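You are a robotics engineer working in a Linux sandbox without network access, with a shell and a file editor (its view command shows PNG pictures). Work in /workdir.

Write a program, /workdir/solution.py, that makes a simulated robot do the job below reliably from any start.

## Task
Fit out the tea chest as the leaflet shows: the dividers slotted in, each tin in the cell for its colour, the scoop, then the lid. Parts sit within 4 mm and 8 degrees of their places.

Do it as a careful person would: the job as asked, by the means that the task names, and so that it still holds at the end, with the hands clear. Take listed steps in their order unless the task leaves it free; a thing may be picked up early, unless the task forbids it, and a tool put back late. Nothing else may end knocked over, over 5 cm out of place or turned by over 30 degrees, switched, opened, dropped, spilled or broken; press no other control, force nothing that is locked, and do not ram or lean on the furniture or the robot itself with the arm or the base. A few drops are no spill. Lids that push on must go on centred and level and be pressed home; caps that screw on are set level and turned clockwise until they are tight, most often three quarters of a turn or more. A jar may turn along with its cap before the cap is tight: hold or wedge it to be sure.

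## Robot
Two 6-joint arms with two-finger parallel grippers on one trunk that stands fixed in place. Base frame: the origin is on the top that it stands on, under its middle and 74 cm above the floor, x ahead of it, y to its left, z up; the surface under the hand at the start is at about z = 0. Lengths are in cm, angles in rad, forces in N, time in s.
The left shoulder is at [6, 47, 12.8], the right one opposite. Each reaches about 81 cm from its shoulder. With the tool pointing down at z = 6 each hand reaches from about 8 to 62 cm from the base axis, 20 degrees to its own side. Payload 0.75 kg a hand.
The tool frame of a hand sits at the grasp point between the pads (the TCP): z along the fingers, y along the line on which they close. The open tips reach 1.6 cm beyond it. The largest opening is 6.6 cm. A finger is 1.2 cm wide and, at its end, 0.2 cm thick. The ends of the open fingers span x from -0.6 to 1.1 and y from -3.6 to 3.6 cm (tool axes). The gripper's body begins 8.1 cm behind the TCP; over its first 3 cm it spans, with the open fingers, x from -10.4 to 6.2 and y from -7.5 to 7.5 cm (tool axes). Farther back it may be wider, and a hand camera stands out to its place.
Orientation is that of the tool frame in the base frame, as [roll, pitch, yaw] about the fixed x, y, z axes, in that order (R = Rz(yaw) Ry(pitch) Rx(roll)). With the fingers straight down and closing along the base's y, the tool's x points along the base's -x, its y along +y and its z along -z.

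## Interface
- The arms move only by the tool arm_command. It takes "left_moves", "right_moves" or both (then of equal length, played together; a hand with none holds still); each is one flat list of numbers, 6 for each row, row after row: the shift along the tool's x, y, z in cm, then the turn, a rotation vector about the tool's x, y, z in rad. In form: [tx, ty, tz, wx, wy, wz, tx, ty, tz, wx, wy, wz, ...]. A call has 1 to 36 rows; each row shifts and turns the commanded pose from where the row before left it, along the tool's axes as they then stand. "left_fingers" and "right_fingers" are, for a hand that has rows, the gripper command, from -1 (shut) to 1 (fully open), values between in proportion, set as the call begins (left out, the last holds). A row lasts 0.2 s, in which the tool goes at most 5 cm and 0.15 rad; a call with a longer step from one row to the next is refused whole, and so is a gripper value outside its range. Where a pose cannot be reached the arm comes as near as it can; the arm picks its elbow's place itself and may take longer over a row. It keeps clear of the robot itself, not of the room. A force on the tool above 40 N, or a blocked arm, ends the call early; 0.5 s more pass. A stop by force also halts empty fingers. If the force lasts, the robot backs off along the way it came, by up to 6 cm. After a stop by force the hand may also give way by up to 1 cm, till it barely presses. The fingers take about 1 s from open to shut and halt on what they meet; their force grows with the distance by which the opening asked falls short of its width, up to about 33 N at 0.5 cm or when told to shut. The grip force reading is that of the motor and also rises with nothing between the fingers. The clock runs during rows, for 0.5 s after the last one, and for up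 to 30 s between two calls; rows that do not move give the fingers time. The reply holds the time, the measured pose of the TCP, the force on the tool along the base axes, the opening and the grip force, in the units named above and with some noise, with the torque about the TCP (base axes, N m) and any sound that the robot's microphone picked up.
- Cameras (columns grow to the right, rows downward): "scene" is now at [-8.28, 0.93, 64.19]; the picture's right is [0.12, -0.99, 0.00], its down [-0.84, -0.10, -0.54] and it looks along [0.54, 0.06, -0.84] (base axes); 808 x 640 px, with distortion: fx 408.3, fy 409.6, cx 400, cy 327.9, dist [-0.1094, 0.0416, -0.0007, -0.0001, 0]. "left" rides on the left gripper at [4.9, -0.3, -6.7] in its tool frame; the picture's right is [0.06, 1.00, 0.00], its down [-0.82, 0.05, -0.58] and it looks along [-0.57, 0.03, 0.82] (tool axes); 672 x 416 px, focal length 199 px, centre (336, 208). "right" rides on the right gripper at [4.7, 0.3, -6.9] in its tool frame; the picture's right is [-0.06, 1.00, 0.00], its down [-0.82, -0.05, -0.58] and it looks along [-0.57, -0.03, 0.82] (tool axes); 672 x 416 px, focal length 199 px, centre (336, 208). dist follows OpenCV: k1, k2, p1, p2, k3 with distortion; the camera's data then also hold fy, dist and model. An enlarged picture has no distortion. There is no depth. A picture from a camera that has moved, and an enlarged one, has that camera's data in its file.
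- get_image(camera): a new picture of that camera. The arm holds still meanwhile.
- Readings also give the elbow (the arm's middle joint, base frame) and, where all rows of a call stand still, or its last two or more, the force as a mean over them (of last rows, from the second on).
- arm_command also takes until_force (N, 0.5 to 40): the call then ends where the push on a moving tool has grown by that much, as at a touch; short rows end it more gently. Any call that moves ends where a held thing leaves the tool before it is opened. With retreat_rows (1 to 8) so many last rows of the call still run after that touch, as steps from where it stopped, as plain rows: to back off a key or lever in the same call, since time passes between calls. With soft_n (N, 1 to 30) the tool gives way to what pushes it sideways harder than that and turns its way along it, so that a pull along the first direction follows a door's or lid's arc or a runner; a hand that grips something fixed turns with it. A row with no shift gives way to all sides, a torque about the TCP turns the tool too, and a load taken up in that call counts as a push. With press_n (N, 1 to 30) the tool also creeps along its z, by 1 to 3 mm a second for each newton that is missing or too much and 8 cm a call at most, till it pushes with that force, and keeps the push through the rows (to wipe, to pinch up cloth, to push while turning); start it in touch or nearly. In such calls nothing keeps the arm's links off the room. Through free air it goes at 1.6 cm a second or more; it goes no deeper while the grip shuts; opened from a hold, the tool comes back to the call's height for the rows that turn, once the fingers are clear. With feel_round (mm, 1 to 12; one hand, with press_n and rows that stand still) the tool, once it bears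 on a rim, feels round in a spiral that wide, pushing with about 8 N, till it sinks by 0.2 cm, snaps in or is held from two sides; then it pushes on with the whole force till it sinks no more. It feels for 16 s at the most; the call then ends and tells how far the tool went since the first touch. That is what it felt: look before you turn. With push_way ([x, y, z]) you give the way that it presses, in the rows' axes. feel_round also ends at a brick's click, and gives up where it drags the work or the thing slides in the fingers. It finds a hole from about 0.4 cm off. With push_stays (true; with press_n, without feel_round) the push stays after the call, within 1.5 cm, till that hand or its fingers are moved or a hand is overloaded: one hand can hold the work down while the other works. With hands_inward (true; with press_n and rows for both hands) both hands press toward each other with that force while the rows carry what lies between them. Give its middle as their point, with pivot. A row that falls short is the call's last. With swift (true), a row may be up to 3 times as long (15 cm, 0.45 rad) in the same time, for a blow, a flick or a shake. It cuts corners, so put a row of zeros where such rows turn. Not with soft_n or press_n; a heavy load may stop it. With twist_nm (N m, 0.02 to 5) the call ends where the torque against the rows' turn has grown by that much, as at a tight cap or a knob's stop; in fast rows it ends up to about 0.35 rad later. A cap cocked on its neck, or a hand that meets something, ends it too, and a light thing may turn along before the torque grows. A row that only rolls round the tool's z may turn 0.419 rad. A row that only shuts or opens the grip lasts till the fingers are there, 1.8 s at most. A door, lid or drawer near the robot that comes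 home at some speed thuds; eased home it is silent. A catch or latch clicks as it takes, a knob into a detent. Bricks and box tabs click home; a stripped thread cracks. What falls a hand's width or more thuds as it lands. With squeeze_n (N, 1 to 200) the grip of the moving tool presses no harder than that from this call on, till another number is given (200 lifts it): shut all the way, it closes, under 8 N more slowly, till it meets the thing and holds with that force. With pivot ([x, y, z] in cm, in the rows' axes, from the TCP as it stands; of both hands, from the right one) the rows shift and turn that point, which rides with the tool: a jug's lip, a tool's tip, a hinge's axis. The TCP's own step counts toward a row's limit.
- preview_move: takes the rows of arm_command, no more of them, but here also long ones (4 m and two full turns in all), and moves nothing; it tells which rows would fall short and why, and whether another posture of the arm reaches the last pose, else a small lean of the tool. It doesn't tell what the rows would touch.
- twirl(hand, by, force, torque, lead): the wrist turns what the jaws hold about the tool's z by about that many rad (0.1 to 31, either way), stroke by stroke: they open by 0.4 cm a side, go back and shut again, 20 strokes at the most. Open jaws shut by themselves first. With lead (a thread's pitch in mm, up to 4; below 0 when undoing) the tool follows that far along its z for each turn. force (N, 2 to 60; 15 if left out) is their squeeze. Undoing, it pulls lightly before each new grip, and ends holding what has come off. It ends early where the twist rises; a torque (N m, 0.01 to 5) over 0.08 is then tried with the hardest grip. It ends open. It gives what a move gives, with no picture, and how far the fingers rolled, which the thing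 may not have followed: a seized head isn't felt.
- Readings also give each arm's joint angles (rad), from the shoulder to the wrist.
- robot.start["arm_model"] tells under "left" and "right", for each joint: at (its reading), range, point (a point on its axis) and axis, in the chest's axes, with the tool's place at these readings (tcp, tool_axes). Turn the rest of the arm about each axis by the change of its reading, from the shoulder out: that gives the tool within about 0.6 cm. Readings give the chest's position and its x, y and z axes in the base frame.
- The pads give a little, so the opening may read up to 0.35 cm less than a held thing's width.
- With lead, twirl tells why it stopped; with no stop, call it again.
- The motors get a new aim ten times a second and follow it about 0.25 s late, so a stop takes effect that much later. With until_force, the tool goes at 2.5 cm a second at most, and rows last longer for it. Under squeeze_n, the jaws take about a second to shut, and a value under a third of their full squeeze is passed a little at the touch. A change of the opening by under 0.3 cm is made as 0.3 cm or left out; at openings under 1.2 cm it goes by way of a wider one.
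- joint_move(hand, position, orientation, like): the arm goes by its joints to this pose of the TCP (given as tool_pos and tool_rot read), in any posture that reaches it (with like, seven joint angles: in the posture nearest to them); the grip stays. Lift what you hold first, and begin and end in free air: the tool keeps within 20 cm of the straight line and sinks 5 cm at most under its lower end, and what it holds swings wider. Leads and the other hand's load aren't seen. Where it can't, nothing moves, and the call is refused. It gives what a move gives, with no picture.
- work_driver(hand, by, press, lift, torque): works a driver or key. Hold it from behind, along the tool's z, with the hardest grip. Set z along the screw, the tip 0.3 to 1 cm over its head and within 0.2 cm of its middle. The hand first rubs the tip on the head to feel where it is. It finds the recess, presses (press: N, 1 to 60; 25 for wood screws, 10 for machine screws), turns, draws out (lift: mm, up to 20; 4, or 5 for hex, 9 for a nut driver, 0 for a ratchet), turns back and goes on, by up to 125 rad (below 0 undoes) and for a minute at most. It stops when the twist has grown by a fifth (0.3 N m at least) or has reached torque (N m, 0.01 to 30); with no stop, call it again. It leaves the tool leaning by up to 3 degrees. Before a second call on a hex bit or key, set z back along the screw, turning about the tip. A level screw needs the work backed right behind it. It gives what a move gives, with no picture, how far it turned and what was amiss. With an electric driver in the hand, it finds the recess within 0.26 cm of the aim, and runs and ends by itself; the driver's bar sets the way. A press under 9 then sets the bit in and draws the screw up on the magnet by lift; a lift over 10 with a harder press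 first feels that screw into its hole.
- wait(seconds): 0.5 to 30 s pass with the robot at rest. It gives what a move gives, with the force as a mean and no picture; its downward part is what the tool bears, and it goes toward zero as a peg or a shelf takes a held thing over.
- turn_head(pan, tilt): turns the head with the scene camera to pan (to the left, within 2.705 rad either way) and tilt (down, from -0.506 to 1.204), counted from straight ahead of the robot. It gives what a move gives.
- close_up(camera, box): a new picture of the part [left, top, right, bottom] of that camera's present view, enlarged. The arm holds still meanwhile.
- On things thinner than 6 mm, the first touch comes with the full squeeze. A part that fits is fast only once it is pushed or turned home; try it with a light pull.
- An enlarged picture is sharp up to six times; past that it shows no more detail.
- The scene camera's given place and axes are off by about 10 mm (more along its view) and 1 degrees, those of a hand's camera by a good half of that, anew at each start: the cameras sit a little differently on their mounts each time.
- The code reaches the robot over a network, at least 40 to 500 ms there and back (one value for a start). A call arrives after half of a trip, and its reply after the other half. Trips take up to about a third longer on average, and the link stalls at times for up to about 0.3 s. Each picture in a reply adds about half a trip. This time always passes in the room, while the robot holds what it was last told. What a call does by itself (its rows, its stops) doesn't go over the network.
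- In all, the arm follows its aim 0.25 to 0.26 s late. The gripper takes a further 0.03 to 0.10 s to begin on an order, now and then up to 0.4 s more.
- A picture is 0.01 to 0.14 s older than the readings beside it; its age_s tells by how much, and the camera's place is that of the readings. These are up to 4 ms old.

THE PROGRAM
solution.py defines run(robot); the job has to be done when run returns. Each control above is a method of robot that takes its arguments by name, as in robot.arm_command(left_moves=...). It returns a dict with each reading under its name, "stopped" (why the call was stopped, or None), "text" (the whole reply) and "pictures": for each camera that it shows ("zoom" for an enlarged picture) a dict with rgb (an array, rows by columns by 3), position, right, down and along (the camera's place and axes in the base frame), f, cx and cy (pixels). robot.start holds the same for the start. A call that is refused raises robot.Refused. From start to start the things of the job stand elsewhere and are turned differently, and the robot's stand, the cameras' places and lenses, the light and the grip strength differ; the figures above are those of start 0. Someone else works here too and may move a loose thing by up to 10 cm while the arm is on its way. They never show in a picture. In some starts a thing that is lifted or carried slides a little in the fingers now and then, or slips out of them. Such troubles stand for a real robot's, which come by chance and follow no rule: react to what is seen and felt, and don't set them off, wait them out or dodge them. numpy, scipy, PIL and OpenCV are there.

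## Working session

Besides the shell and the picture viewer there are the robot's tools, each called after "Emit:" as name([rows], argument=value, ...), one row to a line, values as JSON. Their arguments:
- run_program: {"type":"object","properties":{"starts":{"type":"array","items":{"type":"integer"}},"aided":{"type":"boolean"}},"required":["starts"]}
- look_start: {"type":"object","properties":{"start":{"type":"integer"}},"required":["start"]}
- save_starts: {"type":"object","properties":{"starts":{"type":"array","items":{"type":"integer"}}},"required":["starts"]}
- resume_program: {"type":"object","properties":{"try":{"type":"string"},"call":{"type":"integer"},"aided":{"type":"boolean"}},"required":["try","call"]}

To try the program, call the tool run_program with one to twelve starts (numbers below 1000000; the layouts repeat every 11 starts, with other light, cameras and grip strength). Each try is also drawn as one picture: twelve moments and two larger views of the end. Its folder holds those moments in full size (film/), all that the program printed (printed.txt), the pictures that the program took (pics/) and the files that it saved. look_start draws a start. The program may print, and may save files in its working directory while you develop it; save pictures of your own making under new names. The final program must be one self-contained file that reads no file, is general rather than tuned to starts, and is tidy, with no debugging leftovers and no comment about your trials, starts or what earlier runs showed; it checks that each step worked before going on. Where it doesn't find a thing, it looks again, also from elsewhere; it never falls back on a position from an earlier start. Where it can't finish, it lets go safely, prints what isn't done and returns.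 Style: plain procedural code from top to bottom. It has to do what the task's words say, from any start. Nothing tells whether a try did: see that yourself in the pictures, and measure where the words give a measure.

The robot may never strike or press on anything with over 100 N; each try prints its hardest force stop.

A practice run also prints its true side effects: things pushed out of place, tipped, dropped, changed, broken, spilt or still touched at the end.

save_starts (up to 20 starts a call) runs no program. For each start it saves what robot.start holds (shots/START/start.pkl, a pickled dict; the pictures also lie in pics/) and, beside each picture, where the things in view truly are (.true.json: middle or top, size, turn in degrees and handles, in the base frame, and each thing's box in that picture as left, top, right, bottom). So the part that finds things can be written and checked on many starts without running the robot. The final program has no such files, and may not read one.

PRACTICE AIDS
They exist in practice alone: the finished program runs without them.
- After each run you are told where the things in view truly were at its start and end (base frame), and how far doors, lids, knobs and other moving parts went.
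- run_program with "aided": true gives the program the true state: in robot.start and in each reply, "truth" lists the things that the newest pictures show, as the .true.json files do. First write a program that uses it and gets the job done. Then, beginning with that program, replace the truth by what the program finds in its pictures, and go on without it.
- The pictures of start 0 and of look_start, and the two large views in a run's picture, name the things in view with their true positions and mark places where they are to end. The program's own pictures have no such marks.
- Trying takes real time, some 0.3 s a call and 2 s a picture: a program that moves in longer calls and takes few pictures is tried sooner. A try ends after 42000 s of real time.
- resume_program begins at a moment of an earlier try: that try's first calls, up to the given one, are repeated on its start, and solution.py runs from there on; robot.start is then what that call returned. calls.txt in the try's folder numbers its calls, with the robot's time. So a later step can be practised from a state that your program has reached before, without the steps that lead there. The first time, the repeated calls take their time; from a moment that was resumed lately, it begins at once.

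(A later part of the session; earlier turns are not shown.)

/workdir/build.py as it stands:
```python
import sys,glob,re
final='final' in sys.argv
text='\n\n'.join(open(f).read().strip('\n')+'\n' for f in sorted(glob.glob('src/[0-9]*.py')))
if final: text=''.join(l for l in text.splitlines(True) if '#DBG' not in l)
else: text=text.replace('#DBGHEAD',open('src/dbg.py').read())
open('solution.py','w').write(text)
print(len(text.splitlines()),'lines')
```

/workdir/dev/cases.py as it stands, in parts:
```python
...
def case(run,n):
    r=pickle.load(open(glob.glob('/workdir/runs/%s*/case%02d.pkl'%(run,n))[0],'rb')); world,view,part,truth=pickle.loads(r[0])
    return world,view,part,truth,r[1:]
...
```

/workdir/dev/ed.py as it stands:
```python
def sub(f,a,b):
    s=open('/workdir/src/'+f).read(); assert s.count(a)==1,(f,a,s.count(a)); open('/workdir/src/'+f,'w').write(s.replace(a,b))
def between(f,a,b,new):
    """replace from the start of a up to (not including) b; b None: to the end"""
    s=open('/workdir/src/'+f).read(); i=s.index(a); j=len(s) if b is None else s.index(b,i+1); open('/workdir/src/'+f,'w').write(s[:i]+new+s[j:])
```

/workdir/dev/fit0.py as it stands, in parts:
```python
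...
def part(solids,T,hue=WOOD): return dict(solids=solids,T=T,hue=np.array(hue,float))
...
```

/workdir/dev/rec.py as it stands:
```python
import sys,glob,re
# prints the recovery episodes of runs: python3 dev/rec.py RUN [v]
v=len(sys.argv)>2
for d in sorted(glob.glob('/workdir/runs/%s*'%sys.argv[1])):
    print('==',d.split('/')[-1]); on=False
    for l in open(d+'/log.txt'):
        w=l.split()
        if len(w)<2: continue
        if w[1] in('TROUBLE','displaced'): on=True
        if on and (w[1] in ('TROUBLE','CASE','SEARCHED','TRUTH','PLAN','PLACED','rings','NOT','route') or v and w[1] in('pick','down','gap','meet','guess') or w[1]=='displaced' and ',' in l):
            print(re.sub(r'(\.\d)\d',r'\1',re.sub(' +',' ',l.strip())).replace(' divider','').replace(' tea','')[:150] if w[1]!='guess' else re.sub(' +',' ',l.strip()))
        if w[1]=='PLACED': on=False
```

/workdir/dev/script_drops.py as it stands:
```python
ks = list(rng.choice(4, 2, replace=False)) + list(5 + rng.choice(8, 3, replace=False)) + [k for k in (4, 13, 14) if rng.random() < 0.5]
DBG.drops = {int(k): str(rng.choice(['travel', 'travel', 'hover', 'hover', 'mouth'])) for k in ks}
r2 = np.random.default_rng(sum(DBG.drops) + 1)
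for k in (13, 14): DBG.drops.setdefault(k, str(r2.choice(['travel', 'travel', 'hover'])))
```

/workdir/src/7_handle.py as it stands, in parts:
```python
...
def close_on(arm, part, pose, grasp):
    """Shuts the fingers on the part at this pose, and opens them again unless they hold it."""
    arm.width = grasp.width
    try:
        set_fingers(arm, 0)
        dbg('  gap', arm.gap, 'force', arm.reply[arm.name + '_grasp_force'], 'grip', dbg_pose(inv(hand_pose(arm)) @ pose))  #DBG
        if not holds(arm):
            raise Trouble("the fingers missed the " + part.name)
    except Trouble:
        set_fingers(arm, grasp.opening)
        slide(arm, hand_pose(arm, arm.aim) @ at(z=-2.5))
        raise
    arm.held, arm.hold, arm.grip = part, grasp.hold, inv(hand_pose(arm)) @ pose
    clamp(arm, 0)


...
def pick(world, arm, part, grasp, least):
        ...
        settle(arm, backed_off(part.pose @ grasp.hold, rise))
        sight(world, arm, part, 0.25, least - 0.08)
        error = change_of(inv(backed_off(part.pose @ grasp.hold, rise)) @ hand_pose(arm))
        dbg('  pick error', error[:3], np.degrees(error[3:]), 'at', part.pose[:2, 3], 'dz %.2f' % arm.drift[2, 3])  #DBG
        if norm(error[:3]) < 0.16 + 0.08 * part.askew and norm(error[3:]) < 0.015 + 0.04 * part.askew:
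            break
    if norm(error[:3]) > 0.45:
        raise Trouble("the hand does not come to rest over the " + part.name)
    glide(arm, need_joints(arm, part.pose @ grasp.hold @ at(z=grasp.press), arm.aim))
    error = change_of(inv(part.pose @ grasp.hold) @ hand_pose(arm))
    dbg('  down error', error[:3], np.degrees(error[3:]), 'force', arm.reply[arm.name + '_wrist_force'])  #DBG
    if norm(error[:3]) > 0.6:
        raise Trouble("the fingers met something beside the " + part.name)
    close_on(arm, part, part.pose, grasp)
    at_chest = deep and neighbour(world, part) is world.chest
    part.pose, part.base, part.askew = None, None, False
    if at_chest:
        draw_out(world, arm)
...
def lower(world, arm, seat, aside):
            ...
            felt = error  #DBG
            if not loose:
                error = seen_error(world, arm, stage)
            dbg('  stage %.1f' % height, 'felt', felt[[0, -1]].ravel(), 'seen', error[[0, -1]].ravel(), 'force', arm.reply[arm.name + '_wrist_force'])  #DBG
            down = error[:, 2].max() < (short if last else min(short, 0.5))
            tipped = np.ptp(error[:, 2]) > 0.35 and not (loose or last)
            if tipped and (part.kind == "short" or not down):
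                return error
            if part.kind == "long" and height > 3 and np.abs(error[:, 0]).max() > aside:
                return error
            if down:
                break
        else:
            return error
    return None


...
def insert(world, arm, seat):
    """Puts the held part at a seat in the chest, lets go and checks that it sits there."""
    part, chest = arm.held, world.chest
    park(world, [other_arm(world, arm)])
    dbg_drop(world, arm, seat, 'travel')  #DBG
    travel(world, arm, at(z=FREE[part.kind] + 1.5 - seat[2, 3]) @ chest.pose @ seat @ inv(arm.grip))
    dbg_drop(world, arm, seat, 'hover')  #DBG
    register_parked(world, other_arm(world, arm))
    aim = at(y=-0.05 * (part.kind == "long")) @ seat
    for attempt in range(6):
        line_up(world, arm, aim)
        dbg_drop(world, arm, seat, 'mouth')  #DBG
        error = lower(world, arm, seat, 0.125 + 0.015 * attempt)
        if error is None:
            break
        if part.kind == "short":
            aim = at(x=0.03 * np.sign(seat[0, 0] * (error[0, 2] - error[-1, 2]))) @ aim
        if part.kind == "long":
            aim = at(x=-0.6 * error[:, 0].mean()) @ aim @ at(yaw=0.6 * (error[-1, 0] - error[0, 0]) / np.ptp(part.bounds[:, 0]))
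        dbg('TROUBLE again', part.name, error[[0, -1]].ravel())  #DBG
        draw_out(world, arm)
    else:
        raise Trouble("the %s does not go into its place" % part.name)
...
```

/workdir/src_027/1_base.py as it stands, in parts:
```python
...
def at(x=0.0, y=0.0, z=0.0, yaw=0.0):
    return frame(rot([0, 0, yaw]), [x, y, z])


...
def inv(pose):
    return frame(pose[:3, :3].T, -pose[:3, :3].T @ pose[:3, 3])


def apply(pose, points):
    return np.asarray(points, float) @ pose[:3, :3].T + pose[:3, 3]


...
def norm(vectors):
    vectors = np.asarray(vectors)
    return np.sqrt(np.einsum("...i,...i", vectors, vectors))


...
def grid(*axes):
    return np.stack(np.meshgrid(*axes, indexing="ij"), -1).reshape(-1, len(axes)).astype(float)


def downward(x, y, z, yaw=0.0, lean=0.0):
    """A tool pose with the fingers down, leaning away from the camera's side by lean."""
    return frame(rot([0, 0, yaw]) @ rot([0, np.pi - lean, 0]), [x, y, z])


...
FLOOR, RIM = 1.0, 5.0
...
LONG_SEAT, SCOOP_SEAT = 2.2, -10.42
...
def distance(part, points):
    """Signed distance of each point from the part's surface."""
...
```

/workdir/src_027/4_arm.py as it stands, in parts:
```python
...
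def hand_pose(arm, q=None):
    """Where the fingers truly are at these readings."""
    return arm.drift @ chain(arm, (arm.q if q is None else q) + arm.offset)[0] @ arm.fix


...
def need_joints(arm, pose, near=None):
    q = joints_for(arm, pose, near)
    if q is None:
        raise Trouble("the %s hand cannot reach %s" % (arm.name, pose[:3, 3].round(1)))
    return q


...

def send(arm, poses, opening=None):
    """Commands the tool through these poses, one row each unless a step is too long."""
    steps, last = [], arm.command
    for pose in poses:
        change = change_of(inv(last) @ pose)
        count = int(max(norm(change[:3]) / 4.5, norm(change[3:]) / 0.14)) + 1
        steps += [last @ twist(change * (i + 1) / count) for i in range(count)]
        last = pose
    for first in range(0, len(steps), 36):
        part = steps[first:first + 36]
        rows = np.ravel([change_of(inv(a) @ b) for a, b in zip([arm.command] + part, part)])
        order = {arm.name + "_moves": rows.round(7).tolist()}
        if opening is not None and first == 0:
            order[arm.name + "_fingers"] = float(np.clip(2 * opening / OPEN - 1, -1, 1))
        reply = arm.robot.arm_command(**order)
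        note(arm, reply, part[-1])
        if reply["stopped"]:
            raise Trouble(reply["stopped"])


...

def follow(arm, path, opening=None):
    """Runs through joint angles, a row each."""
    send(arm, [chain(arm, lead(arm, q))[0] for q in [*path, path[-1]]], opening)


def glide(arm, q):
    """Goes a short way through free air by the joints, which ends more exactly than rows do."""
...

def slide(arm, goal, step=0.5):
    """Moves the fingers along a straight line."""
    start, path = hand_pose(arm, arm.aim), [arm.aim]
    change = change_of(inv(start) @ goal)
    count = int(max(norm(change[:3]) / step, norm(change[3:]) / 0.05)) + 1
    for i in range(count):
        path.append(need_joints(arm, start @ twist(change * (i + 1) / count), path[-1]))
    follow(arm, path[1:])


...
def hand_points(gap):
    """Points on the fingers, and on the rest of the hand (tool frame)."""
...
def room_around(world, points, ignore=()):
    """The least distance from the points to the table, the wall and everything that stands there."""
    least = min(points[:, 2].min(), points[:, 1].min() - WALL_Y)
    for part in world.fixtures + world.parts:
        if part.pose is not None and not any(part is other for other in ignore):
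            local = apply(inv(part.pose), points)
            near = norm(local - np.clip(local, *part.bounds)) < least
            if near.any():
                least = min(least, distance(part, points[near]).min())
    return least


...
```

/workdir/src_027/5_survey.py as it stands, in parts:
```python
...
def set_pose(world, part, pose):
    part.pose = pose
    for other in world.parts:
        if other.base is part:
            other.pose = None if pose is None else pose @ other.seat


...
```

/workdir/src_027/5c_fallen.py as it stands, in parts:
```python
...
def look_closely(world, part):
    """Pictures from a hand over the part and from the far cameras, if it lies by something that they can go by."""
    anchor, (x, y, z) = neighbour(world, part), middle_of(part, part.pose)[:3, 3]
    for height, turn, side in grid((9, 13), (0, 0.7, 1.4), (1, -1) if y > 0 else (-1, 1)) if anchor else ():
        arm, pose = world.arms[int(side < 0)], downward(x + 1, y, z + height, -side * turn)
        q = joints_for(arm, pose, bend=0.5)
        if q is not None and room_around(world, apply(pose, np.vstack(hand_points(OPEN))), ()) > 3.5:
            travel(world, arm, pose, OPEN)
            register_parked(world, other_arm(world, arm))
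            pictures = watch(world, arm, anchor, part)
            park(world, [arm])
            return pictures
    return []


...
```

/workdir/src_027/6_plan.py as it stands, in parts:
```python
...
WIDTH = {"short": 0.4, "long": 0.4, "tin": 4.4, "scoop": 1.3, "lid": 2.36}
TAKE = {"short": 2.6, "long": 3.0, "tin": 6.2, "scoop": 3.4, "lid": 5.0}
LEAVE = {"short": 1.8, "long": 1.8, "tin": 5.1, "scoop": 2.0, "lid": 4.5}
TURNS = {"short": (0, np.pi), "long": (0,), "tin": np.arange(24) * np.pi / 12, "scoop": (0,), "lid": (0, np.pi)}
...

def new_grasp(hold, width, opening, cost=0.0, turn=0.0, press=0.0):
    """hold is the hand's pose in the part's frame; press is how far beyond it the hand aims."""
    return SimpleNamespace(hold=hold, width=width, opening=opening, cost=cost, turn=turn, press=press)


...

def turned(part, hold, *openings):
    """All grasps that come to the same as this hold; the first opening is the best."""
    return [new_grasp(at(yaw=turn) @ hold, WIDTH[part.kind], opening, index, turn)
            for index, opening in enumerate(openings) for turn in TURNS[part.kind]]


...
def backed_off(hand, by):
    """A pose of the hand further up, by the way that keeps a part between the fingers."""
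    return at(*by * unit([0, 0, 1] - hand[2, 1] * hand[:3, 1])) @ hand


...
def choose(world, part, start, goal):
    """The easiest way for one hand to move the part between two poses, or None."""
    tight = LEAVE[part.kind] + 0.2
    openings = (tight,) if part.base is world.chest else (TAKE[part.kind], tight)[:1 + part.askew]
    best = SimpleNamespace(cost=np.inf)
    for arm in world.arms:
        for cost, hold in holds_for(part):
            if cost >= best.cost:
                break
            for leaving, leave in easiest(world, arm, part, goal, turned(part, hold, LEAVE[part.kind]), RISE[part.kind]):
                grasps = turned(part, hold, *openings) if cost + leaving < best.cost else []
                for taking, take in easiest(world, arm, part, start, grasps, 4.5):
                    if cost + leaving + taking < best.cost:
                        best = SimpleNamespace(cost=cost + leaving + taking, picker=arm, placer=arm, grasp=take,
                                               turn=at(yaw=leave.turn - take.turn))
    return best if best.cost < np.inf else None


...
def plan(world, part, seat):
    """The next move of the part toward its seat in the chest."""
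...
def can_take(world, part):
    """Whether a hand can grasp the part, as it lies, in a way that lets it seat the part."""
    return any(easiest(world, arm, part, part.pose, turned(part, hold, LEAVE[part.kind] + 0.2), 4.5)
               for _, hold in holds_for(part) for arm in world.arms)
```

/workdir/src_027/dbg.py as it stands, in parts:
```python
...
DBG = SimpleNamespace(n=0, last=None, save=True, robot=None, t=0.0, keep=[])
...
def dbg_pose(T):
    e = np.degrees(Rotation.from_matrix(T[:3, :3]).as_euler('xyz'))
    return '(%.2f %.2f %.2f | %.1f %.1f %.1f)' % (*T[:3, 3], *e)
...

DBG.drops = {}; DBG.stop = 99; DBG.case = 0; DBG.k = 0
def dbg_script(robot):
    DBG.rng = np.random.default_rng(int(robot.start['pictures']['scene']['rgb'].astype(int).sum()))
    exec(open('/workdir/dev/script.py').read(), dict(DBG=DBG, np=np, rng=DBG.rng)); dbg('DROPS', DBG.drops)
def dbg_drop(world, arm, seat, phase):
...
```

View /tmp/v.png

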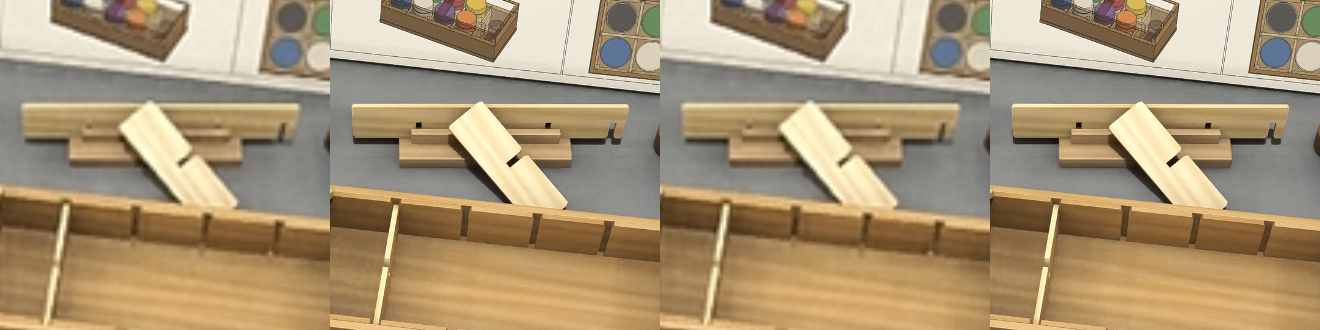

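```bash
cd /workdir && cat > /tmp/e.py <<'E'
import sys; sys.path.insert(0,'/workdir/dev')
from ed import *
f='5c_fallen.py'
sub(f,'''    for height, turn, side in grid((9, 13), (0, 0.7, 1.4), (1, -1) if y > 0 else (-1, 1)) if anchor else ():
        arm, pose = world.arms[int(side < 0)], downward(x + 1, y, z + height, -side * turn)
''','''    options = grid((0, 0.3, 0.55), (9, 13), (0, 0.7, 1.4), (1, -1) if y > 0 else (-1, 1))
    for lean, height, turn, side in options if anchor else ():
        arm, pose = world.arms[int(side < 0)], downward(x, y, z, -side * turn, lean) @ at(x=-1, z=-height)
''')
f='4_arm.py'
sub(f,'''def send(arm, poses, opening=None):
    """Commands the tool through these poses, one row each unless a step is too long."""''','''def send(arm, poses, opening=None, **limits):
    """Commands the tool through these poses, one row each unless a step is too long."""''')
sub(f,'arm.robot.arm_command(**order)','arm.robot.arm_command(**order, **limits)')
sub(f,'def follow(arm, path, opening=None):','def follow(arm, path, opening=None, **limits):')
sub(f,'path[-1]]], opening)','path[-1]]], opening, **limits)')
sub(f,'def slide(arm, goal, step=0.5):','def slide(arm, goal, step=0.5, **limits):')
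sub(f,'    follow(arm, path[1:])','    follow(arm, path[1:], **limits)')
f='6_plan.py'
sub(f,'''def new_grasp(hold, width, opening, cost=0.0, turn=0.0, press=0.0):
    """hold is the hand's pose in the part's frame; press is how far beyond it the hand aims."""
    return SimpleNamespace(hold=hold, width=width, opening=opening, cost=cost, turn=turn, press=press)
''','''def new_grasp(hold, width, opening, cost=0.0, turn=0.0, press=0.0, aside=0.0):
    """hold is the hand's pose in the part's frame; the open hand aims press beyond it and aside off the middle."""
    return SimpleNamespace(hold=hold @ at(y=aside), width=width, opening=opening, cost=cost, turn=turn, press=press,
                           centred=hold)
''')
sub(f,'''def turned(part, hold, *openings):
    """All grasps that come to the same as this hold; the first opening is the best."""
    return [new_grasp(at(yaw=turn) @ hold, WIDTH[part.kind], opening, index, turn)
            for index, opening in enumerate(openings) for turn in TURNS[part.kind]]
''','''def turned(part, hold, opening, cost=0.0, aside=0.0):
    """All grasps that come to the same as this hold."""
    return [new_grasp(at(yaw=turn) @ hold, WIDTH[part.kind], opening, cost, turn, aside=aside) for turn in TURNS[part.kind]]


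def ways_to_take(world, part, hold):
    """Grasps for a hold; among other things also with a narrow opening, and with one finger close to the part."""
    tight = LEAVE[part.kind] + 0.2
    if part.base is world.chest:
        return turned(part, hold, tight)
    grasps, aside = turned(part, hold, TAKE[part.kind]), (tight - WIDTH[part.kind]) / 2 - 0.2
    for side in (0, 1, -1) if part.askew else ():
        grasps += turned(part, hold, tight, 1 + 0.4 * abs(side), side * aside)
    return grasps
''')
sub(f,'''    tight = LEAVE[part.kind] + 0.2
    openings = (tight,) if part.base is world.chest else (TAKE[part.kind], tight)[:1 + part.askew]
    best =''','''    best =''')
sub(f,'grasps = turned(part, hold, *openings) if','grasps = ways_to_take(world, part, hold) if')
sub(f,'part.pose, turned(part, hold, LEAVE[part.kind] + 0.2), 4.5)','part.pose, ways_to_take(world, part, hold), 4.5)')
f='7_handle.py'
sub(f,'part, grasp.hold, inv(hand_pose(arm)) @ pose','part, grasp.centred, inv(hand_pose(arm)) @ pose')
sub(f,'''    glide(arm, need_joints(arm, part.pose @ grasp.hold @ at(z=grasp.press), arm.aim))
''','''    if deep:
        slide(arm, backed_off(part.pose @ grasp.hold, 0.6), until_force=15)
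    glide(arm, need_joints(arm, part.pose @ grasp.hold @ at(z=grasp.press), arm.aim))
''')
sub(f,'''    aim = at(y=-0.05 * (part.kind == "long")) @ seat
''','''    aim = at(y=-0.05 * (part.kind == "long")) @ seat
    if part.kind == "long": aim = aim @ DBG.skew  #DBG
''')
sub(f,'''0.125 + 0.015 * attempt)
''','''0.125 + 0.015 * attempt)
        if part.kind == "long" and attempt == 0 and DBG.blind: aim = aim @ inv(DBG.skew)  #DBG
''')
sub(f,'''            if part.kind == "long" and height > 3 and''','''            if part.kind == "long" and DBG.blind and height > 3: DBG.blind += 1; aside = 9 if DBG.blind == 2 else aside  #DBG
            if part.kind == "long" and height > 3 and''')
sub('dbg.py','DBG.drops = {}; DBG.stop','DBG.skew = np.eye(4); DBG.blind = 0; DBG.drops = {}; DBG.stop')
E
python3 /tmp/e.py && python3 build.py && cat dev/t_pl.py && python3 dev/t_pl.py 028_start41:11 028_start41:12 028_start41:13 028_start41:14 2>&1 | cut -c1-200
```

```text
2251 lines
import sys; sys.path.insert(0,'/workdir/dev')
import lib
from cases import *
for a in sys.argv[1:]:
    run,n=a.split(':'); w,v,p,t,rest=case(run,int(n)); pics,pose,ch=rest; set_pose(w,w.chest,ch)
    p.pose=top_up(w,pics,posed(p,pose)) if p.kind=='tin' else pose; p.askew=not lies_flat(p,p.pose)
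    if not p.askew: p.pose=levelled(p,p.pose)
    seat=at(*CELLS[p.colour],FLOOR) if p.kind=='tin' else [s for b,s in seats_for(w,p) if b is w.chest][0]
    t0=time.time()
    try:
        m=plan(w,p,seat); print(a,m.picker.name,m.placer.name,'%.2f'%m.cost,dbg_pose(m.grasp.hold),m.grasp.opening,m.grasp.press,m.base and m.base.name,dbg_pose(m.spot),'%.1fs'%(time.time()-t0))
    except Trouble as e: print(a,e)
028_start41:11 right right 4.13 (-2.10 -0.25 2.20 | 180.0 0.0 180.0) 2.2 0.0 chest (0.00 -10.42 1.00 | 0.0 0.0 0.0) 0.4s
028_start41:12 right right 4.80 (-2.62 0.00 2.11 | 180.0 18.9 180.0) 3.4 0.0 chest (0.00 -10.42 1.00 | 0.0 0.0 0.0) 0.5s
028_start41:13 right right 4.83 (-2.10 -0.25 2.20 | 180.0 0.0 180.0) 2.2 0.0 chest (0.00 -10.42 1.00 | 0.0 0.0 0.0) 0.4s
028_start41:14 right right 4.66 (-2.10 0.00 2.20 | 180.0 0.0 180.0) 2.2 0.0 chest (0.00 -10.42 1.00 | 0.0 0.0 0.0) 0.5s
```

```bash
cd /workdir && cat > /tmp/t.py <<'E'
import sys; sys.path.insert(0,'/workdir/dev')
from cases import *
w,v,p,t,rest=case('028_start41',12); pics,pose,ch=rest; set_pose(w,w.chest,ch); p.pose=pose; p.askew=True
print(w.tries, dbg_pose(inv(ch)@pose), dbg_pose(ch))
m=plan(w,p,at(0,SCOOP_SEAT,FLOOR)); hand=pose@m.grasp.hold
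pts=apply(hand,hand_points(3.4)[0]); loc=apply(inv(ch),pts)
for o in w.parts:
    if o is not p and o.pose is not None:
        d=distance(o,pts)
        if d.min()<0.4: print(o.name,d.min(),loc[d.argmin()])
print(np.unique(loc[(loc[:,2]<5.5)][:,1:].round(2),axis=0)[::3].T)
E
python3 /tmp/t.py
```

```text
2 (-0.47 -9.60 1.19 | 0.9 -2.3 -1.2) (25.57 -5.11 0.00 | 0.0 0.0 -0.7)
chest -0.07965591460826182 [-5.34 -6.86  4.2 ]
orange tin -0.5274556988082795 [-2.21 -6.68  6.59]
short divider -0.1980740462366864 [-1.99 -7.8   3.88]
[[-12.51 -12.23 -12.   -11.85 -11.72 -11.55 -11.49 -11.43 -11.39 -11.38 -11.35 -11.29 -11.24  -7.86  -7.82  -7.79  -7.76  -7.73  -7.73  -7.64  -7.56  -7.39  -7.27  -7.12  -6.9 ]
 [  5.02   4.11   3.37   2.88   2.46   2.     4.75   3.91   1.58   3.35   2.89   2.     1.42   1.47   3.36   2.94   2.53   1.48   5.43   4.18   2.29   2.95   3.42   3.98   4.82]]
```

```bash
cd /workdir && python3 - <<'E'
import sys; sys.path.insert(0,'/workdir/dev')
from ed import *
sub('4_arm.py','near = norm(local - np.clip(local, *part.bounds)) < least','near = norm(local - np.clip(local, *part.bounds)) <= max(least, 0)')
E
awk '$1>=1264 && $1<=1288' runs/028_start41/log.txt | grep "fit.*scoop" | tail -4 | sed 's/  */ /g'; n=$(awk '$1>=1264 && $1<=1288' runs/028_start41/log.txt | grep "fit.*scoop" | tail -1 | awk '{print $3}'); python3 - <<E
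import cv2,glob
im=cv2.imread(glob.glob('runs/028_start41/f${n}_*')[0]); print(im.shape)
cv2.imwrite('/tmp/v.png',cv2.resize(im[:416,200:520],None,fx=2,fy=2,interpolation=cv2.INTER_CUBIC)[200:700])
E
```

```text
 1264 fit 669 scoop q 0.50 n 222 [ 0.02 -0.07 -0.59] [-0.44 -1.68 2.21]
 1264 fit 670 scoop q 0.48 n 213 [0.21 0.07 0.74] [-0.96 1.49 -1.89]
 1280 fit 674 scoop q 0.59 n 135 [0.01 0.11 0.04] [13.92 1. -0.39]
 1285 fit 678 scoop q 0.54 n 152 [-0.03 0.03 0.01] [1.1 0.84 0.38]
(641, 1480, 3)
```

View /tmp/v.png

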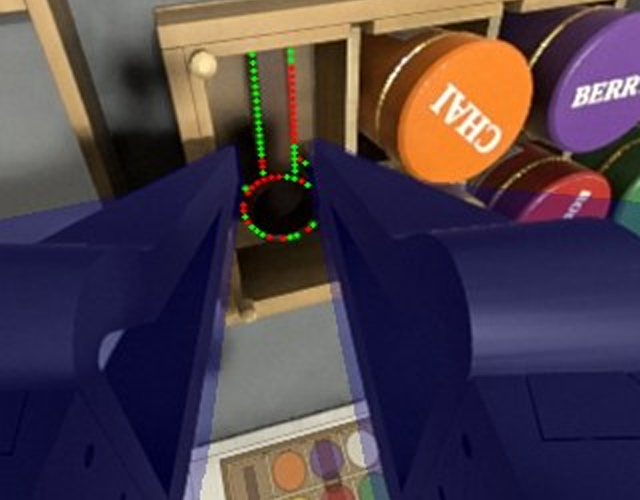

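```bash
cd /workdir && cat > dev/script.py <<'E'
import os, re
n = int(re.findall(r'start(\d+)', os.getcwd())[-1])
DBG.drops = {}
if n in (38, 39, 40, 41, 42, 43):
    exec(open('/workdir/dev/script_drops.py').read(), dict(DBG=DBG, np=np, rng=rng))
if n in (55, 56, 57):
    a = {55: 0.011, 56: -0.014, 57: 0.016}[n]; c, s = np.cos(a), np.sin(a)
    DBG.skew = np.array([[c, -s, 0, 10.95 * (1 - c)], [s, c, 0, -10.95 * s], [0, 0, 1, 0], [0, 0, 0, 1.]])
    DBG.blind = int(n > 55); DBG.stop = 4
E
python3 build.py
```

```text
2251 lines
```

Emit:
run_program(starts=[55,56,57,39,40], aided=true)

```text
start 55: the program ran to its end; ended at 481 s after 453 calls; force stops 0; side effects: none; picture: runs/029_start55/film.png
truly, at the start (base frame, cm): short divider middle [43.8, -10.9, 2.9], turned 2.0 degrees; short divider middle [43.9, -15.3, 2.9], turned 2.0 degrees; short divider middle [44.0, -19.7, 2.9], turned 2.0 degrees; short divider middle [44.1, -24.1, 2.9], turned 2.0 degrees; long divider middle [45.6, 12.5, 2.9], turned -79.0 degrees; black tea tin middle [36.9, 61.3, 3.1], turned -42.0 degrees; green tea tin middle [42.4, 38.8, 3.1], turned -24.0 degrees; red tea tin middle [43.7, 30.9, 3.1], turned 131.0 degrees; yellow tea tin middle [12.9, 28.2, 3.1], turned -177.0 degrees; blue tea tin middle [29.7, 34.0, 3.1], turned 61.0 degrees; white tea tin middle [54.8, 40.9, 3.1], turned -14.0 degrees; purple tea tin middle [39.2, 50.1, 3.1], turned -91.0 degrees; orange tea tin middle [29.4, 50.2, 3.1], turned 143.0 degrees; tea scoop middle [45.3, -4.8, 1.0], turned -103.0 degrees; chest lid middle [20.5, -22.6, 2.7], turned -122.0 degrees; tea chest middle [30.5, 10.0, 3.0], turned -90.0 degrees
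truly, at the end (base frame, cm): short divider middle [30.6, 18.0, 2.7], turned 0.0 degrees; short divider middle [30.5, 12.8, 2.7], turned 0.0 degrees; short divider middle [30.5, 7.6, 2.7], turned 0.0 degrees; short divider middle [30.5, 2.4, 2.7], turned 0.0 degrees; long divider middle [30.6, 12.3, 2.7], turned -90.0 degrees; black tea tin middle [36.9, 61.3, 3.1], turned -42.0 degrees; green tea tin middle [42.4, 38.8, 3.1], turned -24.0 degrees; red tea tin middle [43.7, 30.9, 3.1], turned 131.0 degrees; yellow tea tin middle [12.9, 28.2, 3.1], turned -177.0 degrees; blue tea tin middle [29.7, 34.0, 3.1], turned 61.0 degrees; white tea tin middle [54.8, 40.9, 3.1], turned -14.0 degrees; purple tea tin middle [39.2, 50.1, 3.1], turned -91.0 degrees; orange tea tin middle [29.4, 50.2, 3.1], turned 143.0 degrees; tea scoop middle [45.3, -4.8, 1.0], turned -103.0 degrees; chest lid middle [20.5, -22.6, 2.7], turned -122.0 degrees; divider stand middle [43.9, -17.6, 1.2], turned -90.0 degrees
giving up: debug stop
not in place: yellow tin, red tin, green tin, black tin, orange tin, purple tin, white tin, blue tin, scoop, lid

start 56: the program ran to its end; ended at 478 s after 482 calls; force stops 0; side effects: none; picture: runs/029_start56/film.png
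truly, at the start (base frame, cm): short divider middle [43.9, -25.1, 2.9], turned 5.0 degrees; short divider middle [44.2, -29.5, 2.9], turned 5.0 degrees; short divider middle [44.6, -33.9, 2.9], turned 5.0 degrees; short divider middle [44.9, -38.3, 2.9], turned 5.0 degrees; long divider middle [43.9, -4.4, 2.9], turned -84.0 degrees; black tea tin middle [22.5, 29.0, 3.1], turned 178.0 degrees; green tea tin middle [52.5, 17.2, 3.1], turned -175.0 degrees; red tea tin middle [32.5, 22.8, 3.1], turned 126.0 degrees; yellow tea tin middle [16.2, -6.9, 3.1], turned 7.0 degrees; blue tea tin middle [49.4, 26.1, 3.1], turned -155.0 degrees; white tea tin middle [31.6, 40.7, 3.1], turned 4.0 degrees; purple tea tin middle [18.7, 12.5, 3.1], turned 138.0 degrees; orange tea tin middle [41.4, 15.0, 3.1], turned 81.0 degrees; tea scoop middle [44.4, -19.0, 1.0], turned -90.0 degrees; chest lid middle [21.7, -31.4, 2.7], turned 168.0 degrees; tea chest middle [30.5, -5.0, 3.0], turned -90.0 degrees
truly, at the end (base frame, cm): short divider middle [30.5, 2.7, 2.7], turned 0.0 degrees; short divider middle [30.6, -2.5, 2.7], turned 0.0 degrees; short divider middle [30.6, -7.7, 2.7], turned 0.0 degrees; short divider middle [30.6, -12.9, 2.7], turned 0.0 degrees; long divider middle [30.6, -2.9, 2.7], turned -90.0 degrees; black tea tin middle [22.5, 29.0, 3.1], turned 178.0 degrees; green tea tin middle [52.5, 17.2, 3.1], turned -175.0 degrees; red tea tin middle [32.5, 22.8, 3.1], turned 126.0 degrees; yellow tea tin middle [16.2, -6.9, 3.1], turned 7.0 degrees; blue tea tin middle [49.4, 26.1, 3.1], turned -155.0 degrees; white tea tin middle [31.6, 40.7, 3.1], turned 4.0 degrees; purple tea tin middle [18.7, 12.5, 3.1], turned 138.0 degrees; orange tea tin middle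 [41.4, 15.0, 3.1], turned 81.0 degrees; tea scoop middle [44.4, -19.0, 1.0], turned -90.0 degrees; chest lid middle [21.7, -31.4, 2.7], turned 168.0 degrees; divider stand middle [44.5, -32.3, 1.2], turned -86.0 degrees
trying again: the long divider is not in the fingers as it should be
giving up: debug stop
not in place: yellow tin, red tin, green tin, black tin, orange tin, purple tin, white tin, blue tin, scoop, lid

start 57: the program ran to its end; ended at 321 s after 348 calls; force stops 0; side effects: none; picture: runs/029_start57/film.png
truly, at the start (base frame, cm): short divider middle [43.9, -23.0, 2.9], turned 2.0 degrees; short divider middle [44.1, -27.4, 2.9], turned 2.0 degrees; short divider middle [44.3, -31.8, 2.9], turned 2.0 degrees; short divider middle [44.4, -36.2, 2.9], turned 2.0 degrees; long divider middle [40.7, 3.4, 2.9], turned -91.0 degrees; black tea tin middle [29.8, 28.9, 3.1], turned 162.0 degrees; green tea tin middle [9.2, 24.1, 3.1], turned 23.0 degrees; red tea tin middle [56.7, 31.1, 3.1], turned 34.0 degrees; yellow tea tin middle [30.0, 20.2, 3.1], turned -144.0 degrees; blue tea tin middle [16.3, 3.0, 3.1], turned -38.0 degrees; white tea tin middle [16.2, 14.8, 3.1], turned -43.0 degrees; purple tea tin middle [42.4, 27.9, 3.1], turned -16.0 degrees; orange tea tin middle [53.5, 41.2, 3.1], turned -69.0 degrees; tea scoop middle [43.9, -13.9, 1.0], turned -83.0 degrees; chest lid middle [24.1, -37.7, 2.7], turned 120.0 degrees; tea chest middle [30.5, 0.0, 3.0], turned -90.0 degrees
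truly, at the end (base frame, cm): short divider middle [30.5, 7.8, 2.7], turned 0.0 degrees; short divider middle [30.6, 2.6, 2.7], turned 0.0 degrees; short divider middle [30.6, -2.6, 2.7], turned 0.0 degrees; short divider middle [30.6, -7.8, 2.7], turned 0.0 degrees; long divider middle [30.6, 2.1, 2.7], turned -90.0 degrees; black tea tin middle [29.8, 28.9, 3.1], turned 162.0 degrees; green tea tin middle [9.2, 24.1, 3.1], turned 23.0 degrees; red tea tin middle [56.7, 31.1, 3.1], turned 34.0 degrees; yellow tea tin middle [30.0, 20.2, 3.1], turned -144.0 degrees; blue tea tin middle [16.3, 3.0, 3.1], turned -38.0 degrees; white tea tin middle [16.2, 14.8, 3.1], turned -43.0 degrees; purple tea tin middle [42.4, 27.9, 3.1], turned -16.0 degrees; orange tea tin middle [53.5, 41.2, 3.1], turned -69.0 degrees; tea scoop middle [43.9, -13.9, 1.0], turned -83.0 degrees; chest lid middle [24.1, -37.7, 2.7], turned 120.0 degrees; divider stand middle [44.1, -30.0, 1.2], turned -88.0 degrees
giving up: debug stop
not in place: yellow tin, red tin, green tin, black tin, orange tin, purple tin, white tin, blue tin, scoop, lid

start 39: the program ran to its end; ended at 508 s after 284 calls; force stops 0; side effects: none; picture: runs/029_start39/film.png
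truly, at the start (base frame, cm): short divider middle [43.7, -23.5, 2.9], turned 7.0 degrees; short divider middle [44.2, -27.9, 2.9], turned 7.0 degrees; short divider middle [44.7, -32.3, 2.9], turned 7.0 degrees; short divider middle [45.2, -36.7, 2.9], turned 7.0 degrees; long divider middle [46.0, 1.6, 2.9], turned -83.0 degrees; black tea tin middle [30.7, 35.8, 3.1], turned -98.0 degrees; green tea tin middle [20.3, 36.4, 3.1], turned -31.0 degrees; red tea tin middle [32.2, 25.3, 3.1], turned 126.0 degrees; yellow tea tin middle [58.5, 21.6, 3.1], turned 169.0 degrees; blue tea tin middle [43.4, 27.0, 3.1], turned 85.0 degrees; white tea tin middle [45.8, 19.0, 3.1], turned -131.0 degrees; purple tea tin middle [18.0, 8.8, 3.1], turned -180.0 degrees; orange tea tin middle [41.3, 45.5, 3.1], turned -65.0 degrees; tea scoop middle [45.2, -14.1, 1.0], turned -82.0 degrees; chest lid middle [22.6, -24.4, 2.7], turned 1.0 degrees; tea chest middle [30.5, 0.0, 3.0], turned -90.0 degrees
truly, at the end (base frame, cm): short divider middle [30.6, 7.7, 2.7], turned 0.0 degrees; short divider middle [41.6, 2.0, 0.2], turned -84.0 degrees; short divider middle [30.6, -2.7, 2.7], turned 0.0 degrees; short divider middle [30.6, -7.9, 2.7], turned 0.0 degrees; long divider middle [46.0, 1.6, 2.9], turned -83.0 degrees; black tea tin middle [30.7, 35.8, 3.1], turned -98.0 degrees; green tea tin middle [20.3, 36.4, 3.1], turned -31.0 degrees; red tea tin middle [32.2, 25.3, 3.1], turned 126.0 degrees; yellow tea tin middle [58.5, 21.6, 3.1], turned 169.0 degrees; blue tea tin middle [43.4, 27.0, 3.1], turned 85.0 degrees; white tea tin middle [45.8, 19.0, 3.1], turned -131.0 degrees; purple tea tin middle [18.0, 8.8, 3.1], turned -180.0 degrees; orange tea tin middle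 [41.3, 45.5, 3.1], turned -65.0 degrees; tea scoop middle [45.2, -14.1, 1.0], turned -82.0 degrees; chest lid middle [22.6, -24.4, 2.7], turned 1.0 degrees; divider stand middle [44.5, -30.4, 1.2], turned -84.0 degrees
trying again: scripted drop of the short divider in travel
the short divider has slipped out of the fingers
trying again: no hand can take the short divider to its place
trying again: no hand can take the short divider to its place
trying again: no hand can take the short divider to its place
trying again: no hand can take the short divider to its place
trying again: no hand can take the short divider to its place
trying again: no hand can take the short divider to its place
trying again: no hand can take the short divider to its place
giving up: the short divider could not be put in its place
not in place: short divider, long divider, yellow tin, red tin, green tin, black tin, orange tin, purple tin, white tin, blue tin, scoop, lid

start 40: the program ran to its end; ended at 1229 s after 854 calls; force stops 0; side effects: none; picture: runs/029_start40/film.png
truly, at the start (base frame, cm): short divider middle [45.4, -19.9, 2.9], turned -7.0 degrees; short divider middle [44.9, -24.2, 2.9], turned -7.0 degrees; short divider middle [44.3, -28.6, 2.9], turned -7.0 degrees; short divider middle [43.7, -32.9, 2.9], turned -7.0 degrees; long divider middle [46.4, 0.9, 2.9], turned -79.0 degrees; black tea tin middle [50.6, 31.5, 3.1], turned -126.0 degrees; green tea tin middle [13.2, 30.6, 3.1], turned 23.0 degrees; red tea tin middle [32.7, 21.6, 3.1], turned 5.0 degrees; yellow tea tin middle [17.0, -2.8, 3.1], turned 126.0 degrees; blue tea tin middle [38.9, 32.7, 3.1], turned 141.0 degrees; white tea tin middle [6.6, 10.7, 3.1], turned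 36.0 degrees; purple tea tin middle [26.1, 23.2, 3.1], turned 170.0 degrees; orange tea tin middle [40.9, 43.9, 3.1], turned 119.0 degrees; tea scoop middle [44.4, -14.0, 1.0], turned -90.0 degrees; chest lid middle [25.7, -34.9, 2.7], turned -67.0 degrees; tea chest middle [30.5, 0.0, 3.0], turned -90.0 degrees
truly, at the end (base frame, cm): short divider middle [30.5, 7.7, 2.7], turned 0.0 degrees; short divider middle [30.5, 2.5, 2.7], turned 0.0 degrees; short divider middle [30.5, -2.7, 2.7], turned 0.0 degrees; short divider middle [30.6, -7.9, 2.7], turned 0.0 degrees; long divider middle [30.5, 2.1, 2.7], turned -90.0 degrees; black tea tin middle [32.9, 10.4, 4.1], turned -171.0 degrees; green tea tin middle [33.0, 5.3, 4.1], turned 36.0 degrees; red tea tin middle [32.9, 0.1, 4.1], turned -12.0 degrees; yellow tea tin middle [33.0, -5.2, 4.1], turned 82.0 degrees; blue tea tin middle [27.9, 10.5, 4.1], turned 125.0 degrees; white tea tin middle [27.9, 5.3, 4.1], turned 59.0 degrees; purple tea tin middle [28.0, -0.2, 4.1], turned 170.0 degrees; orange tea tin middle [27.9, -5.3, 4.1], turned 50.0 degrees; tea scoop middle [30.5, -10.5, 2.0], turned -90.0 degrees; chest lid middle [29.7, -28.4, 3.9], turned -19.0 degrees; divider stand middle [44.6, -26.4, 1.2], turned -99.0 degrees
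trying again: scripted drop of the short divider in hover
the short divider has slipped out of the fingers
trying again: scripted drop of the short divider in hover
the short divider has slipped out of the fingers
trying again: scripted drop of the long divider in hover
the long divider has slipped out of the fingers
trying again: the red tin is not where it was
trying again: scripted drop of the red tin in mouth
the red tin has slipped out of the fingers
trying again: scripted drop of the black tin in mouth
the black tin has slipped out of the fingers
trying again: scripted drop of the orange tin in travel
the orange tin has slipped out of the fingers
trying again: stopped in row 6 (left hand): the held thing left the tool; the commanded pose is now the measured one
the orange tin has slipped out of the fingers
trying again: scripted drop of the scoop in mouth
the scoop has slipped out of the fingers
trying again: scripted drop of the lid in travel
the lid has slipped out of the fingers
trying again: no hand can take the lid to its place
trying again: no hand can take the lid to its place
trying again: no hand can take the lid to its place
trying again: no hand can take the lid to its place
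giving up: the lid could not be put in its place
not in place: lid
```

```bash
cd /workdir; for s in 55 56 57; do echo == $s; awk '/PLAN long/{f=1} /PLACED long/{f=0} f' runs/029_start$s/log.txt | grep -E "stage|TROUBLE|PLAN|SEARCHED" | sed 's/  */ /g; s/felt.*seen//' | cut -c1-130; done; python3 dev/rec.py 029_start40 | tail -14 | cut -c1-140; python3 dev/rec.py 029_start39 | grep SEARCHED | cut -c1-140
```

```text
== 55
 408 PLAN long divider left cost 0.04 hold (3.00 -0.00 3.50 | 180.0 0.0 -0.0) 3.0 to (0.00 2.20 1.00 | 0.0 0.0 90.0) 0.2s
 436 stage 3.8  [ 0.21 0.04 -0.21 -0.01 0.04 -0.17] force [0.3, -0.6, 0.7]
 436 TROUBLE again long divider [ 0.21 0.04 -0.21 -0.01 0.04 -0.17]
 461 stage 3.8  [ 0.03 -0.05 -0.07 0. -0.05 -0.07] force [0.0, -0.4, 1.1]
 463 stage 2.3  [ 0.1 -0.02 -0.2 -0. -0.02 -0.09] force [1.6, -1.0, 1.4]
 465 stage 1.0  [0.08 0.02 0.02 0.02 0.02 0.05] force [0.0, 0.1, 5.1]
== 56
 271 PLAN long divider right cost 0.20 hold (-2.47 0.00 3.48 | 180.0 9.7 180.0) 3.0 to (0.00 2.20 1.00 | 0.0 0.0 90.0) 0.5s
 308 stage 3.8  [-0.22 -0.07 0.08 0.08 -0.07 -0.07] force [-0.8, 0.3, 1.3]
 310 stage 2.3  [-0.19 -0.01 0.43 0.06 -0.03 -0.51] force [0.9, 1.5, 3.4]
 310 TROUBLE again long divider [-0.19 -0.01 0.43 0.06 -0.03 -0.51]
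 333 stage 3.8  [ 0.14 -0.06 -0.08 0.06 -0.06 -0.01] force [-0.4, -0.2, 1.5]
 336 stage 2.3  [0.2 0.04 0.4 0.1 0.04 0.3 ] force [-1.6, -0.9, 8.3]
 338 stage 2.3  [0.2 0.01 0.42 0.11 0.01 0.26] force [-1.6, -2.9, 14.7]
 341 stage 2.3  [0.22 0.05 0.39 0.1 0.05 0.28] force [-2.2, -4.8, 16.7]
 341 TROUBLE again long divider [0.22 0.05 0.39 0.1 0.05 0.28]
 358 stage 3.8  [-0.13 -0.14 -0.11 0.06 -0.14 -0.01] force [0.1, 1.1, 1.9]
 360 stage 2.3  [-0.03 -0.58 -0.32 0.1 -0.58 -0.14] force [0.2, 0.0, 1.3]
 362 stage 1.0  [-0.09 -0.95 0.35 0.12 -0.95 -0.29] force [-0.4, 0.5, 3.3]
 364 stage 1.0  [-0.1 -1.05 0.49 0.11 -1.06 -0.54] force [0.7, 1.9, 2.8]
 367 stage 1.0  [-0.09 -1.06 0.43 0.08 -1.08 -0.51] force [-1.2, 0.0, 4.4]
 367 TROUBLE again long divider [-0.09 -1.06 0.43 0.08 -1.08 -0.51]
 389 TROUBLE the long divider is not in the fingers as it should be
 423 stage 3.8  [-0.33 -0.08 0.04 -0. -0.07 -0.02] force [0.2, 0.7, 1.5]
 423 TROUBLE again long divider [-0.33 -0.08 0.04 -0. -0.07 -0.02]
 436 stage 3.8  [ 0.12 -0.08 -0.13 0.01 -0.08 -0.16] force [-0.4, 0.3, 1.2]
 438 stage 2.3  [ 0.13 0.01 0.44 0.05 -0.01 -0.2 ] force [-1.2, -0.6, 4.5]
 438 TROUBLE again long divider [ 0.13 0.01 0.44 0.05 -0.01 -0.2 ]
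 458 stage 3.8  [ 0.05 -0.04 -0.05 -0.01 -0.04 0.04] force [-0.4, 0.9, 1.2]
 460 stage 2.3  [ 0.06 0.07 -0.11 0.01 0.06 -0.07] force [0.0, 0.0, 1.9]
 462 stage 1.0  [ 0.06 -0.01 0.04 -0.01 -0.01 -0.04] force [-0.1, 0.3, 3.2]
== 57
 258 PLAN long divider left cost 0.05 hold (3.00 -0.00 3.50 | 180.0 0.0 -0.0) 3.0 to (0.00 2.20 1.00 | 0.0 0.0 90.0) 0.2s
 285 stage 3.8  [ 0.33 -0.04 -0.11 -0.01 -0.05 -0.02] force [-0.1, -1.7, 1.2]
 287 stage 2.3  [ 0.33 -0.09 0.52 0.01 -0.1 -0.01] force [-0.4, 2.0, 4.9]
 287 TROUBLE again long divider [ 0.33 -0.09 0.52 0.01 -0.1 -0.01]
 302 stage 3.8  [-0.05 0.08 -0.26 -0.02 0.07 0.19] force [-0.6, -1.4, 1.4]
 303 stage 2.3  [ 0.06 0.03 -0.43 -0.01 0.02 0.08] force [-0.6, -1.0, 2.0]
 305 stage 1.0  [ 0.06 -0.06 -0.02 0.01 -0.07 0.24] force [-0.5, -0.2, 2.7]
 307 stage 1.0  [ 0.09 -0.09 -0.04 0.01 -0.09 0.06] force [-0.8, 0.6, 5.5]
1140 TRUTH chest lid [29.7, -28.4, 3.9] -19.0 5
1140 TROUBLE no hand can take the lid to its place
1170 CASE 18 lid [('(29.4 -27.6 2.7 | 175.0 -3.6 70.7)', 0.6)]
1170 CASE 19 lid [('(18.1 -18.4 15.3 | 80.8 -23.9 -17.2)', 0.2)]
1170 CASE 20 lid [('(29.4 -27.7 2.6 | 175.7 1.7 69.7)', 0.5)]
1170 SEARCHED lid (28.8 -27.7 2.6 | 180.0 0.0 69.8) None q 0.4
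1170 TRUTH chest lid [29.7, -28.4, 3.9] -19.0 5
1170 TROUBLE no hand can take the lid to its place
1200 CASE 21 lid [('(29.4 -27.7 2.7 | 175.1 -2.1 70.3)', 0.6)]
1200 CASE 22 lid [('(29.3 -27.6 2.7 | 175.8 -4.2 70.8)', 0.6)]
1200 CASE 23 lid [('(29.3 -27.7 2.6 | 176.4 -1.6 70.5)', 0.6)]
1200 SEARCHED lid (28.8 -27.7 2.6 | 180.0 0.0 69.8) None q 0.4
1200 TRUTH chest lid [29.7, -28.4, 3.9] -19.0 5
1200 TROUBLE no hand can take the lid to its place
179 SEARCHED short (41.0 2.3 0.2 | -90.0 0.0 95.7) None q 0.9
216 SEARCHED short (41.0 2.4 0.2 | -90.0 0.0 95.6) None q 0.8
254 SEARCHED short (41.0 2.4 0.2 | 90.0 0.0 -84.3) None q 0.8
384 SEARCHED short (41.0 2.3 0.2 | -90.0 0.0 95.7) None q 0.8
420 SEARCHED short (41.0 2.3 0.2 | -90.0 0.0 95.7) None q 0.8
455 SEARCHED short (41.0 2.3 0.2 | -90.0 0.0 95.7) None q 0.8
491 SEARCHED short (41.0 2.3 0.2 | -90.0 0.0 95.7) None q 0.8
```

```bash
cd /workdir && awk '$1>=341 && $1<=392' runs/029_start56/log.txt | grep -v "fit.*chest" | grep -v "read err" | sed 's/  */ /g' | cut -c1-150; awk '$1>=358 && $1<=364' runs/029_start56/log.txt | grep "fit.*chest" | sed 's/  */ /g' | cut -c1-100
```

```text
 341 fit 242 long_divider q 0.95 n 266 [-0.03 -0.01 -0.01] [-0.12 0.01 0.14]
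 341 stage 2.3 felt [0.21 0.03 0.36 0.11 0.03 0.35] seen [0.22 0.05 0.39 0.1 0.05 0.28] force [-2.2, -4.8, 16.7]
 341 TROUBLE again long divider [0.22 0.05 0.39 0.1 0.05 0.28]
 348 fit 252 long_divider q 0.91 n 297 [ 0.06 -0.01 -0.02] [-0.08 -0.01 -0.12]
 352 fit 256 long_divider q 0.87 n 304 [ 0.01 -0.01 -0.01] [-0.02 -0.16 0.01]
 352 seen error [-0.01 -0.02 0.4 0.03 -0.02 0.27] grip (-1.62 -0.02 3.75 | -179.8 -14.3 -180.0)
 355 fit 260 long_divider q 0.90 n 273 [-0.01 -0.02 0.01] [0.08 0.25 0.17]
 355 seen error [-0.05 0.01 -0.04 0.01 0.01 -0.11] grip (-1.62 -0.04 3.76 | -180.0 -14.5 -179.8)
 358 fit 264 long_divider q 0.90 n 268 [ 0.05 0.03 -0.09] [ 0.47 -0.49 0.42]
 358 stage 3.8 felt [-0.02 -0.08 -0.09 -0.02 -0.08 -0.13] seen [-0.13 -0.14 -0.11 0.06 -0.14 -0.01] force [0.1, 1.1, 1.9]
 360 fit 268 long_divider q 0.88 n 180 [ 0.47 0.03 -0.04] [ 0.29 -0.13 0.15]
 360 stage 2.3 felt [-0.11 -0.13 -0.07 0.04 -0.13 0.05] seen [-0.03 -0.58 -0.32 0.1 -0.58 -0.14] force [0.2, 0.0, 1.3]
 362 fit 272 long_divider q 0.87 n 60 [ 0.3 -0.03 -0.1 ] [-0.02 2.34 0.44]
 362 stage 1.0 felt [-0.05 -0.55 0.01 0.09 -0.55 0.25] seen [-0.09 -0.95 0.35 0.12 -0.95 -0.29] force [-0.4, 0.5, 3.3]
 364 fit 276 long_divider q 0.93 n 30 [ 0.08 -0.02 -0.09] [0.03 1.17 0.24]
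 364 stage 1.0 felt [-0.09 -0.92 0.27 0.11 -0.92 -0.3 ] seen [-0.1 -1.05 0.49 0.11 -1.06 -0.54] force [0.7, 1.9, 2.8]
 367 fit 280 long_divider q 0.89 n 18 [ 0.03 0.01 -0.03] [ 0.11 -0.18 0.1 ]
 367 stage 1.0 felt [-0.11 -1.03 0.44 0.13 -1.05 -0.53] seen [-0.09 -1.06 0.43 0.08 -1.08 -0.51] force [-1.2, 0.0, 4.4]
 367 TROUBLE again long divider [-0.09 -1.06 0.43 0.08 -1.08 -0.51]
 375 fit 290 long_divider q 0.50 n 24 [-0. -0.01 0.05] [-0.07 -0.59 0.13]
 375 fit 291 long_divider q 0.71 n 34 [-0.66 -0.04 -1.33] [-0.42 -6.72 -0.12]
 380 fit 295 long_divider q 0.59 n 29 [-0.14 0. -0.19] [-0.1 0.53 -0.31]
 380 seen error [-0.17 0.48 1. -0.61 0.48 0.97] grip (-1.62 -0.03 1.87 | -179.8 -11.1 180.0)
 389 TROUBLE the long divider is not in the fingers as it should be
 392 back away left 6.6 None
 392 back away right 0.32 long divider
 358 fit 261 chest q 0.93 n 629 [ 0. -0. 0.01] [0. 0.01 0. ]
 358 fit 262 chest q 0.92 n 1080 [-0.03 0.03 0.01] [0.05 0.01 0.12]
 358 fit 263 chest q 0.93 n 246 [ 0.01 -0.02 0.02] [-0.08 -0.1 -0.07]
 360 fit 265 chest q 0.93 n 607 [ 0. -0.01 0.01] [-0.01 0.01 0.01]
 360 fit 266 chest q 0.91 n 1033 [-0.03 0.04 0.01] [0.04 0.01 0.12]
 360 fit 267 chest q 0.93 n 135 [-0.02 0.1 -0.06] [0.18 0.04 0.09]
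 362 fit 269 chest q 0.91 n 586 [0. 0. 0.01] [-0. 0.01 0.01]
 362 fit 270 chest q 0.91 n 1022 [-0.03 0.05 0. ] [0.04 0.01 0.1 ]
 362 fit 271 chest q 0.93 n 43 [ 0. -0.04 -0.03] [ 0.1 0.1 -0.01]
 364 fit 273 chest q 0.90 n 585 [0. 0. 0.01] [-0.01 0.01 -0. ]
 364 fit 274 chest q 0.91 n 1020 [-0.03 0.04 0. ] [0.04 0.01 0.09]
```

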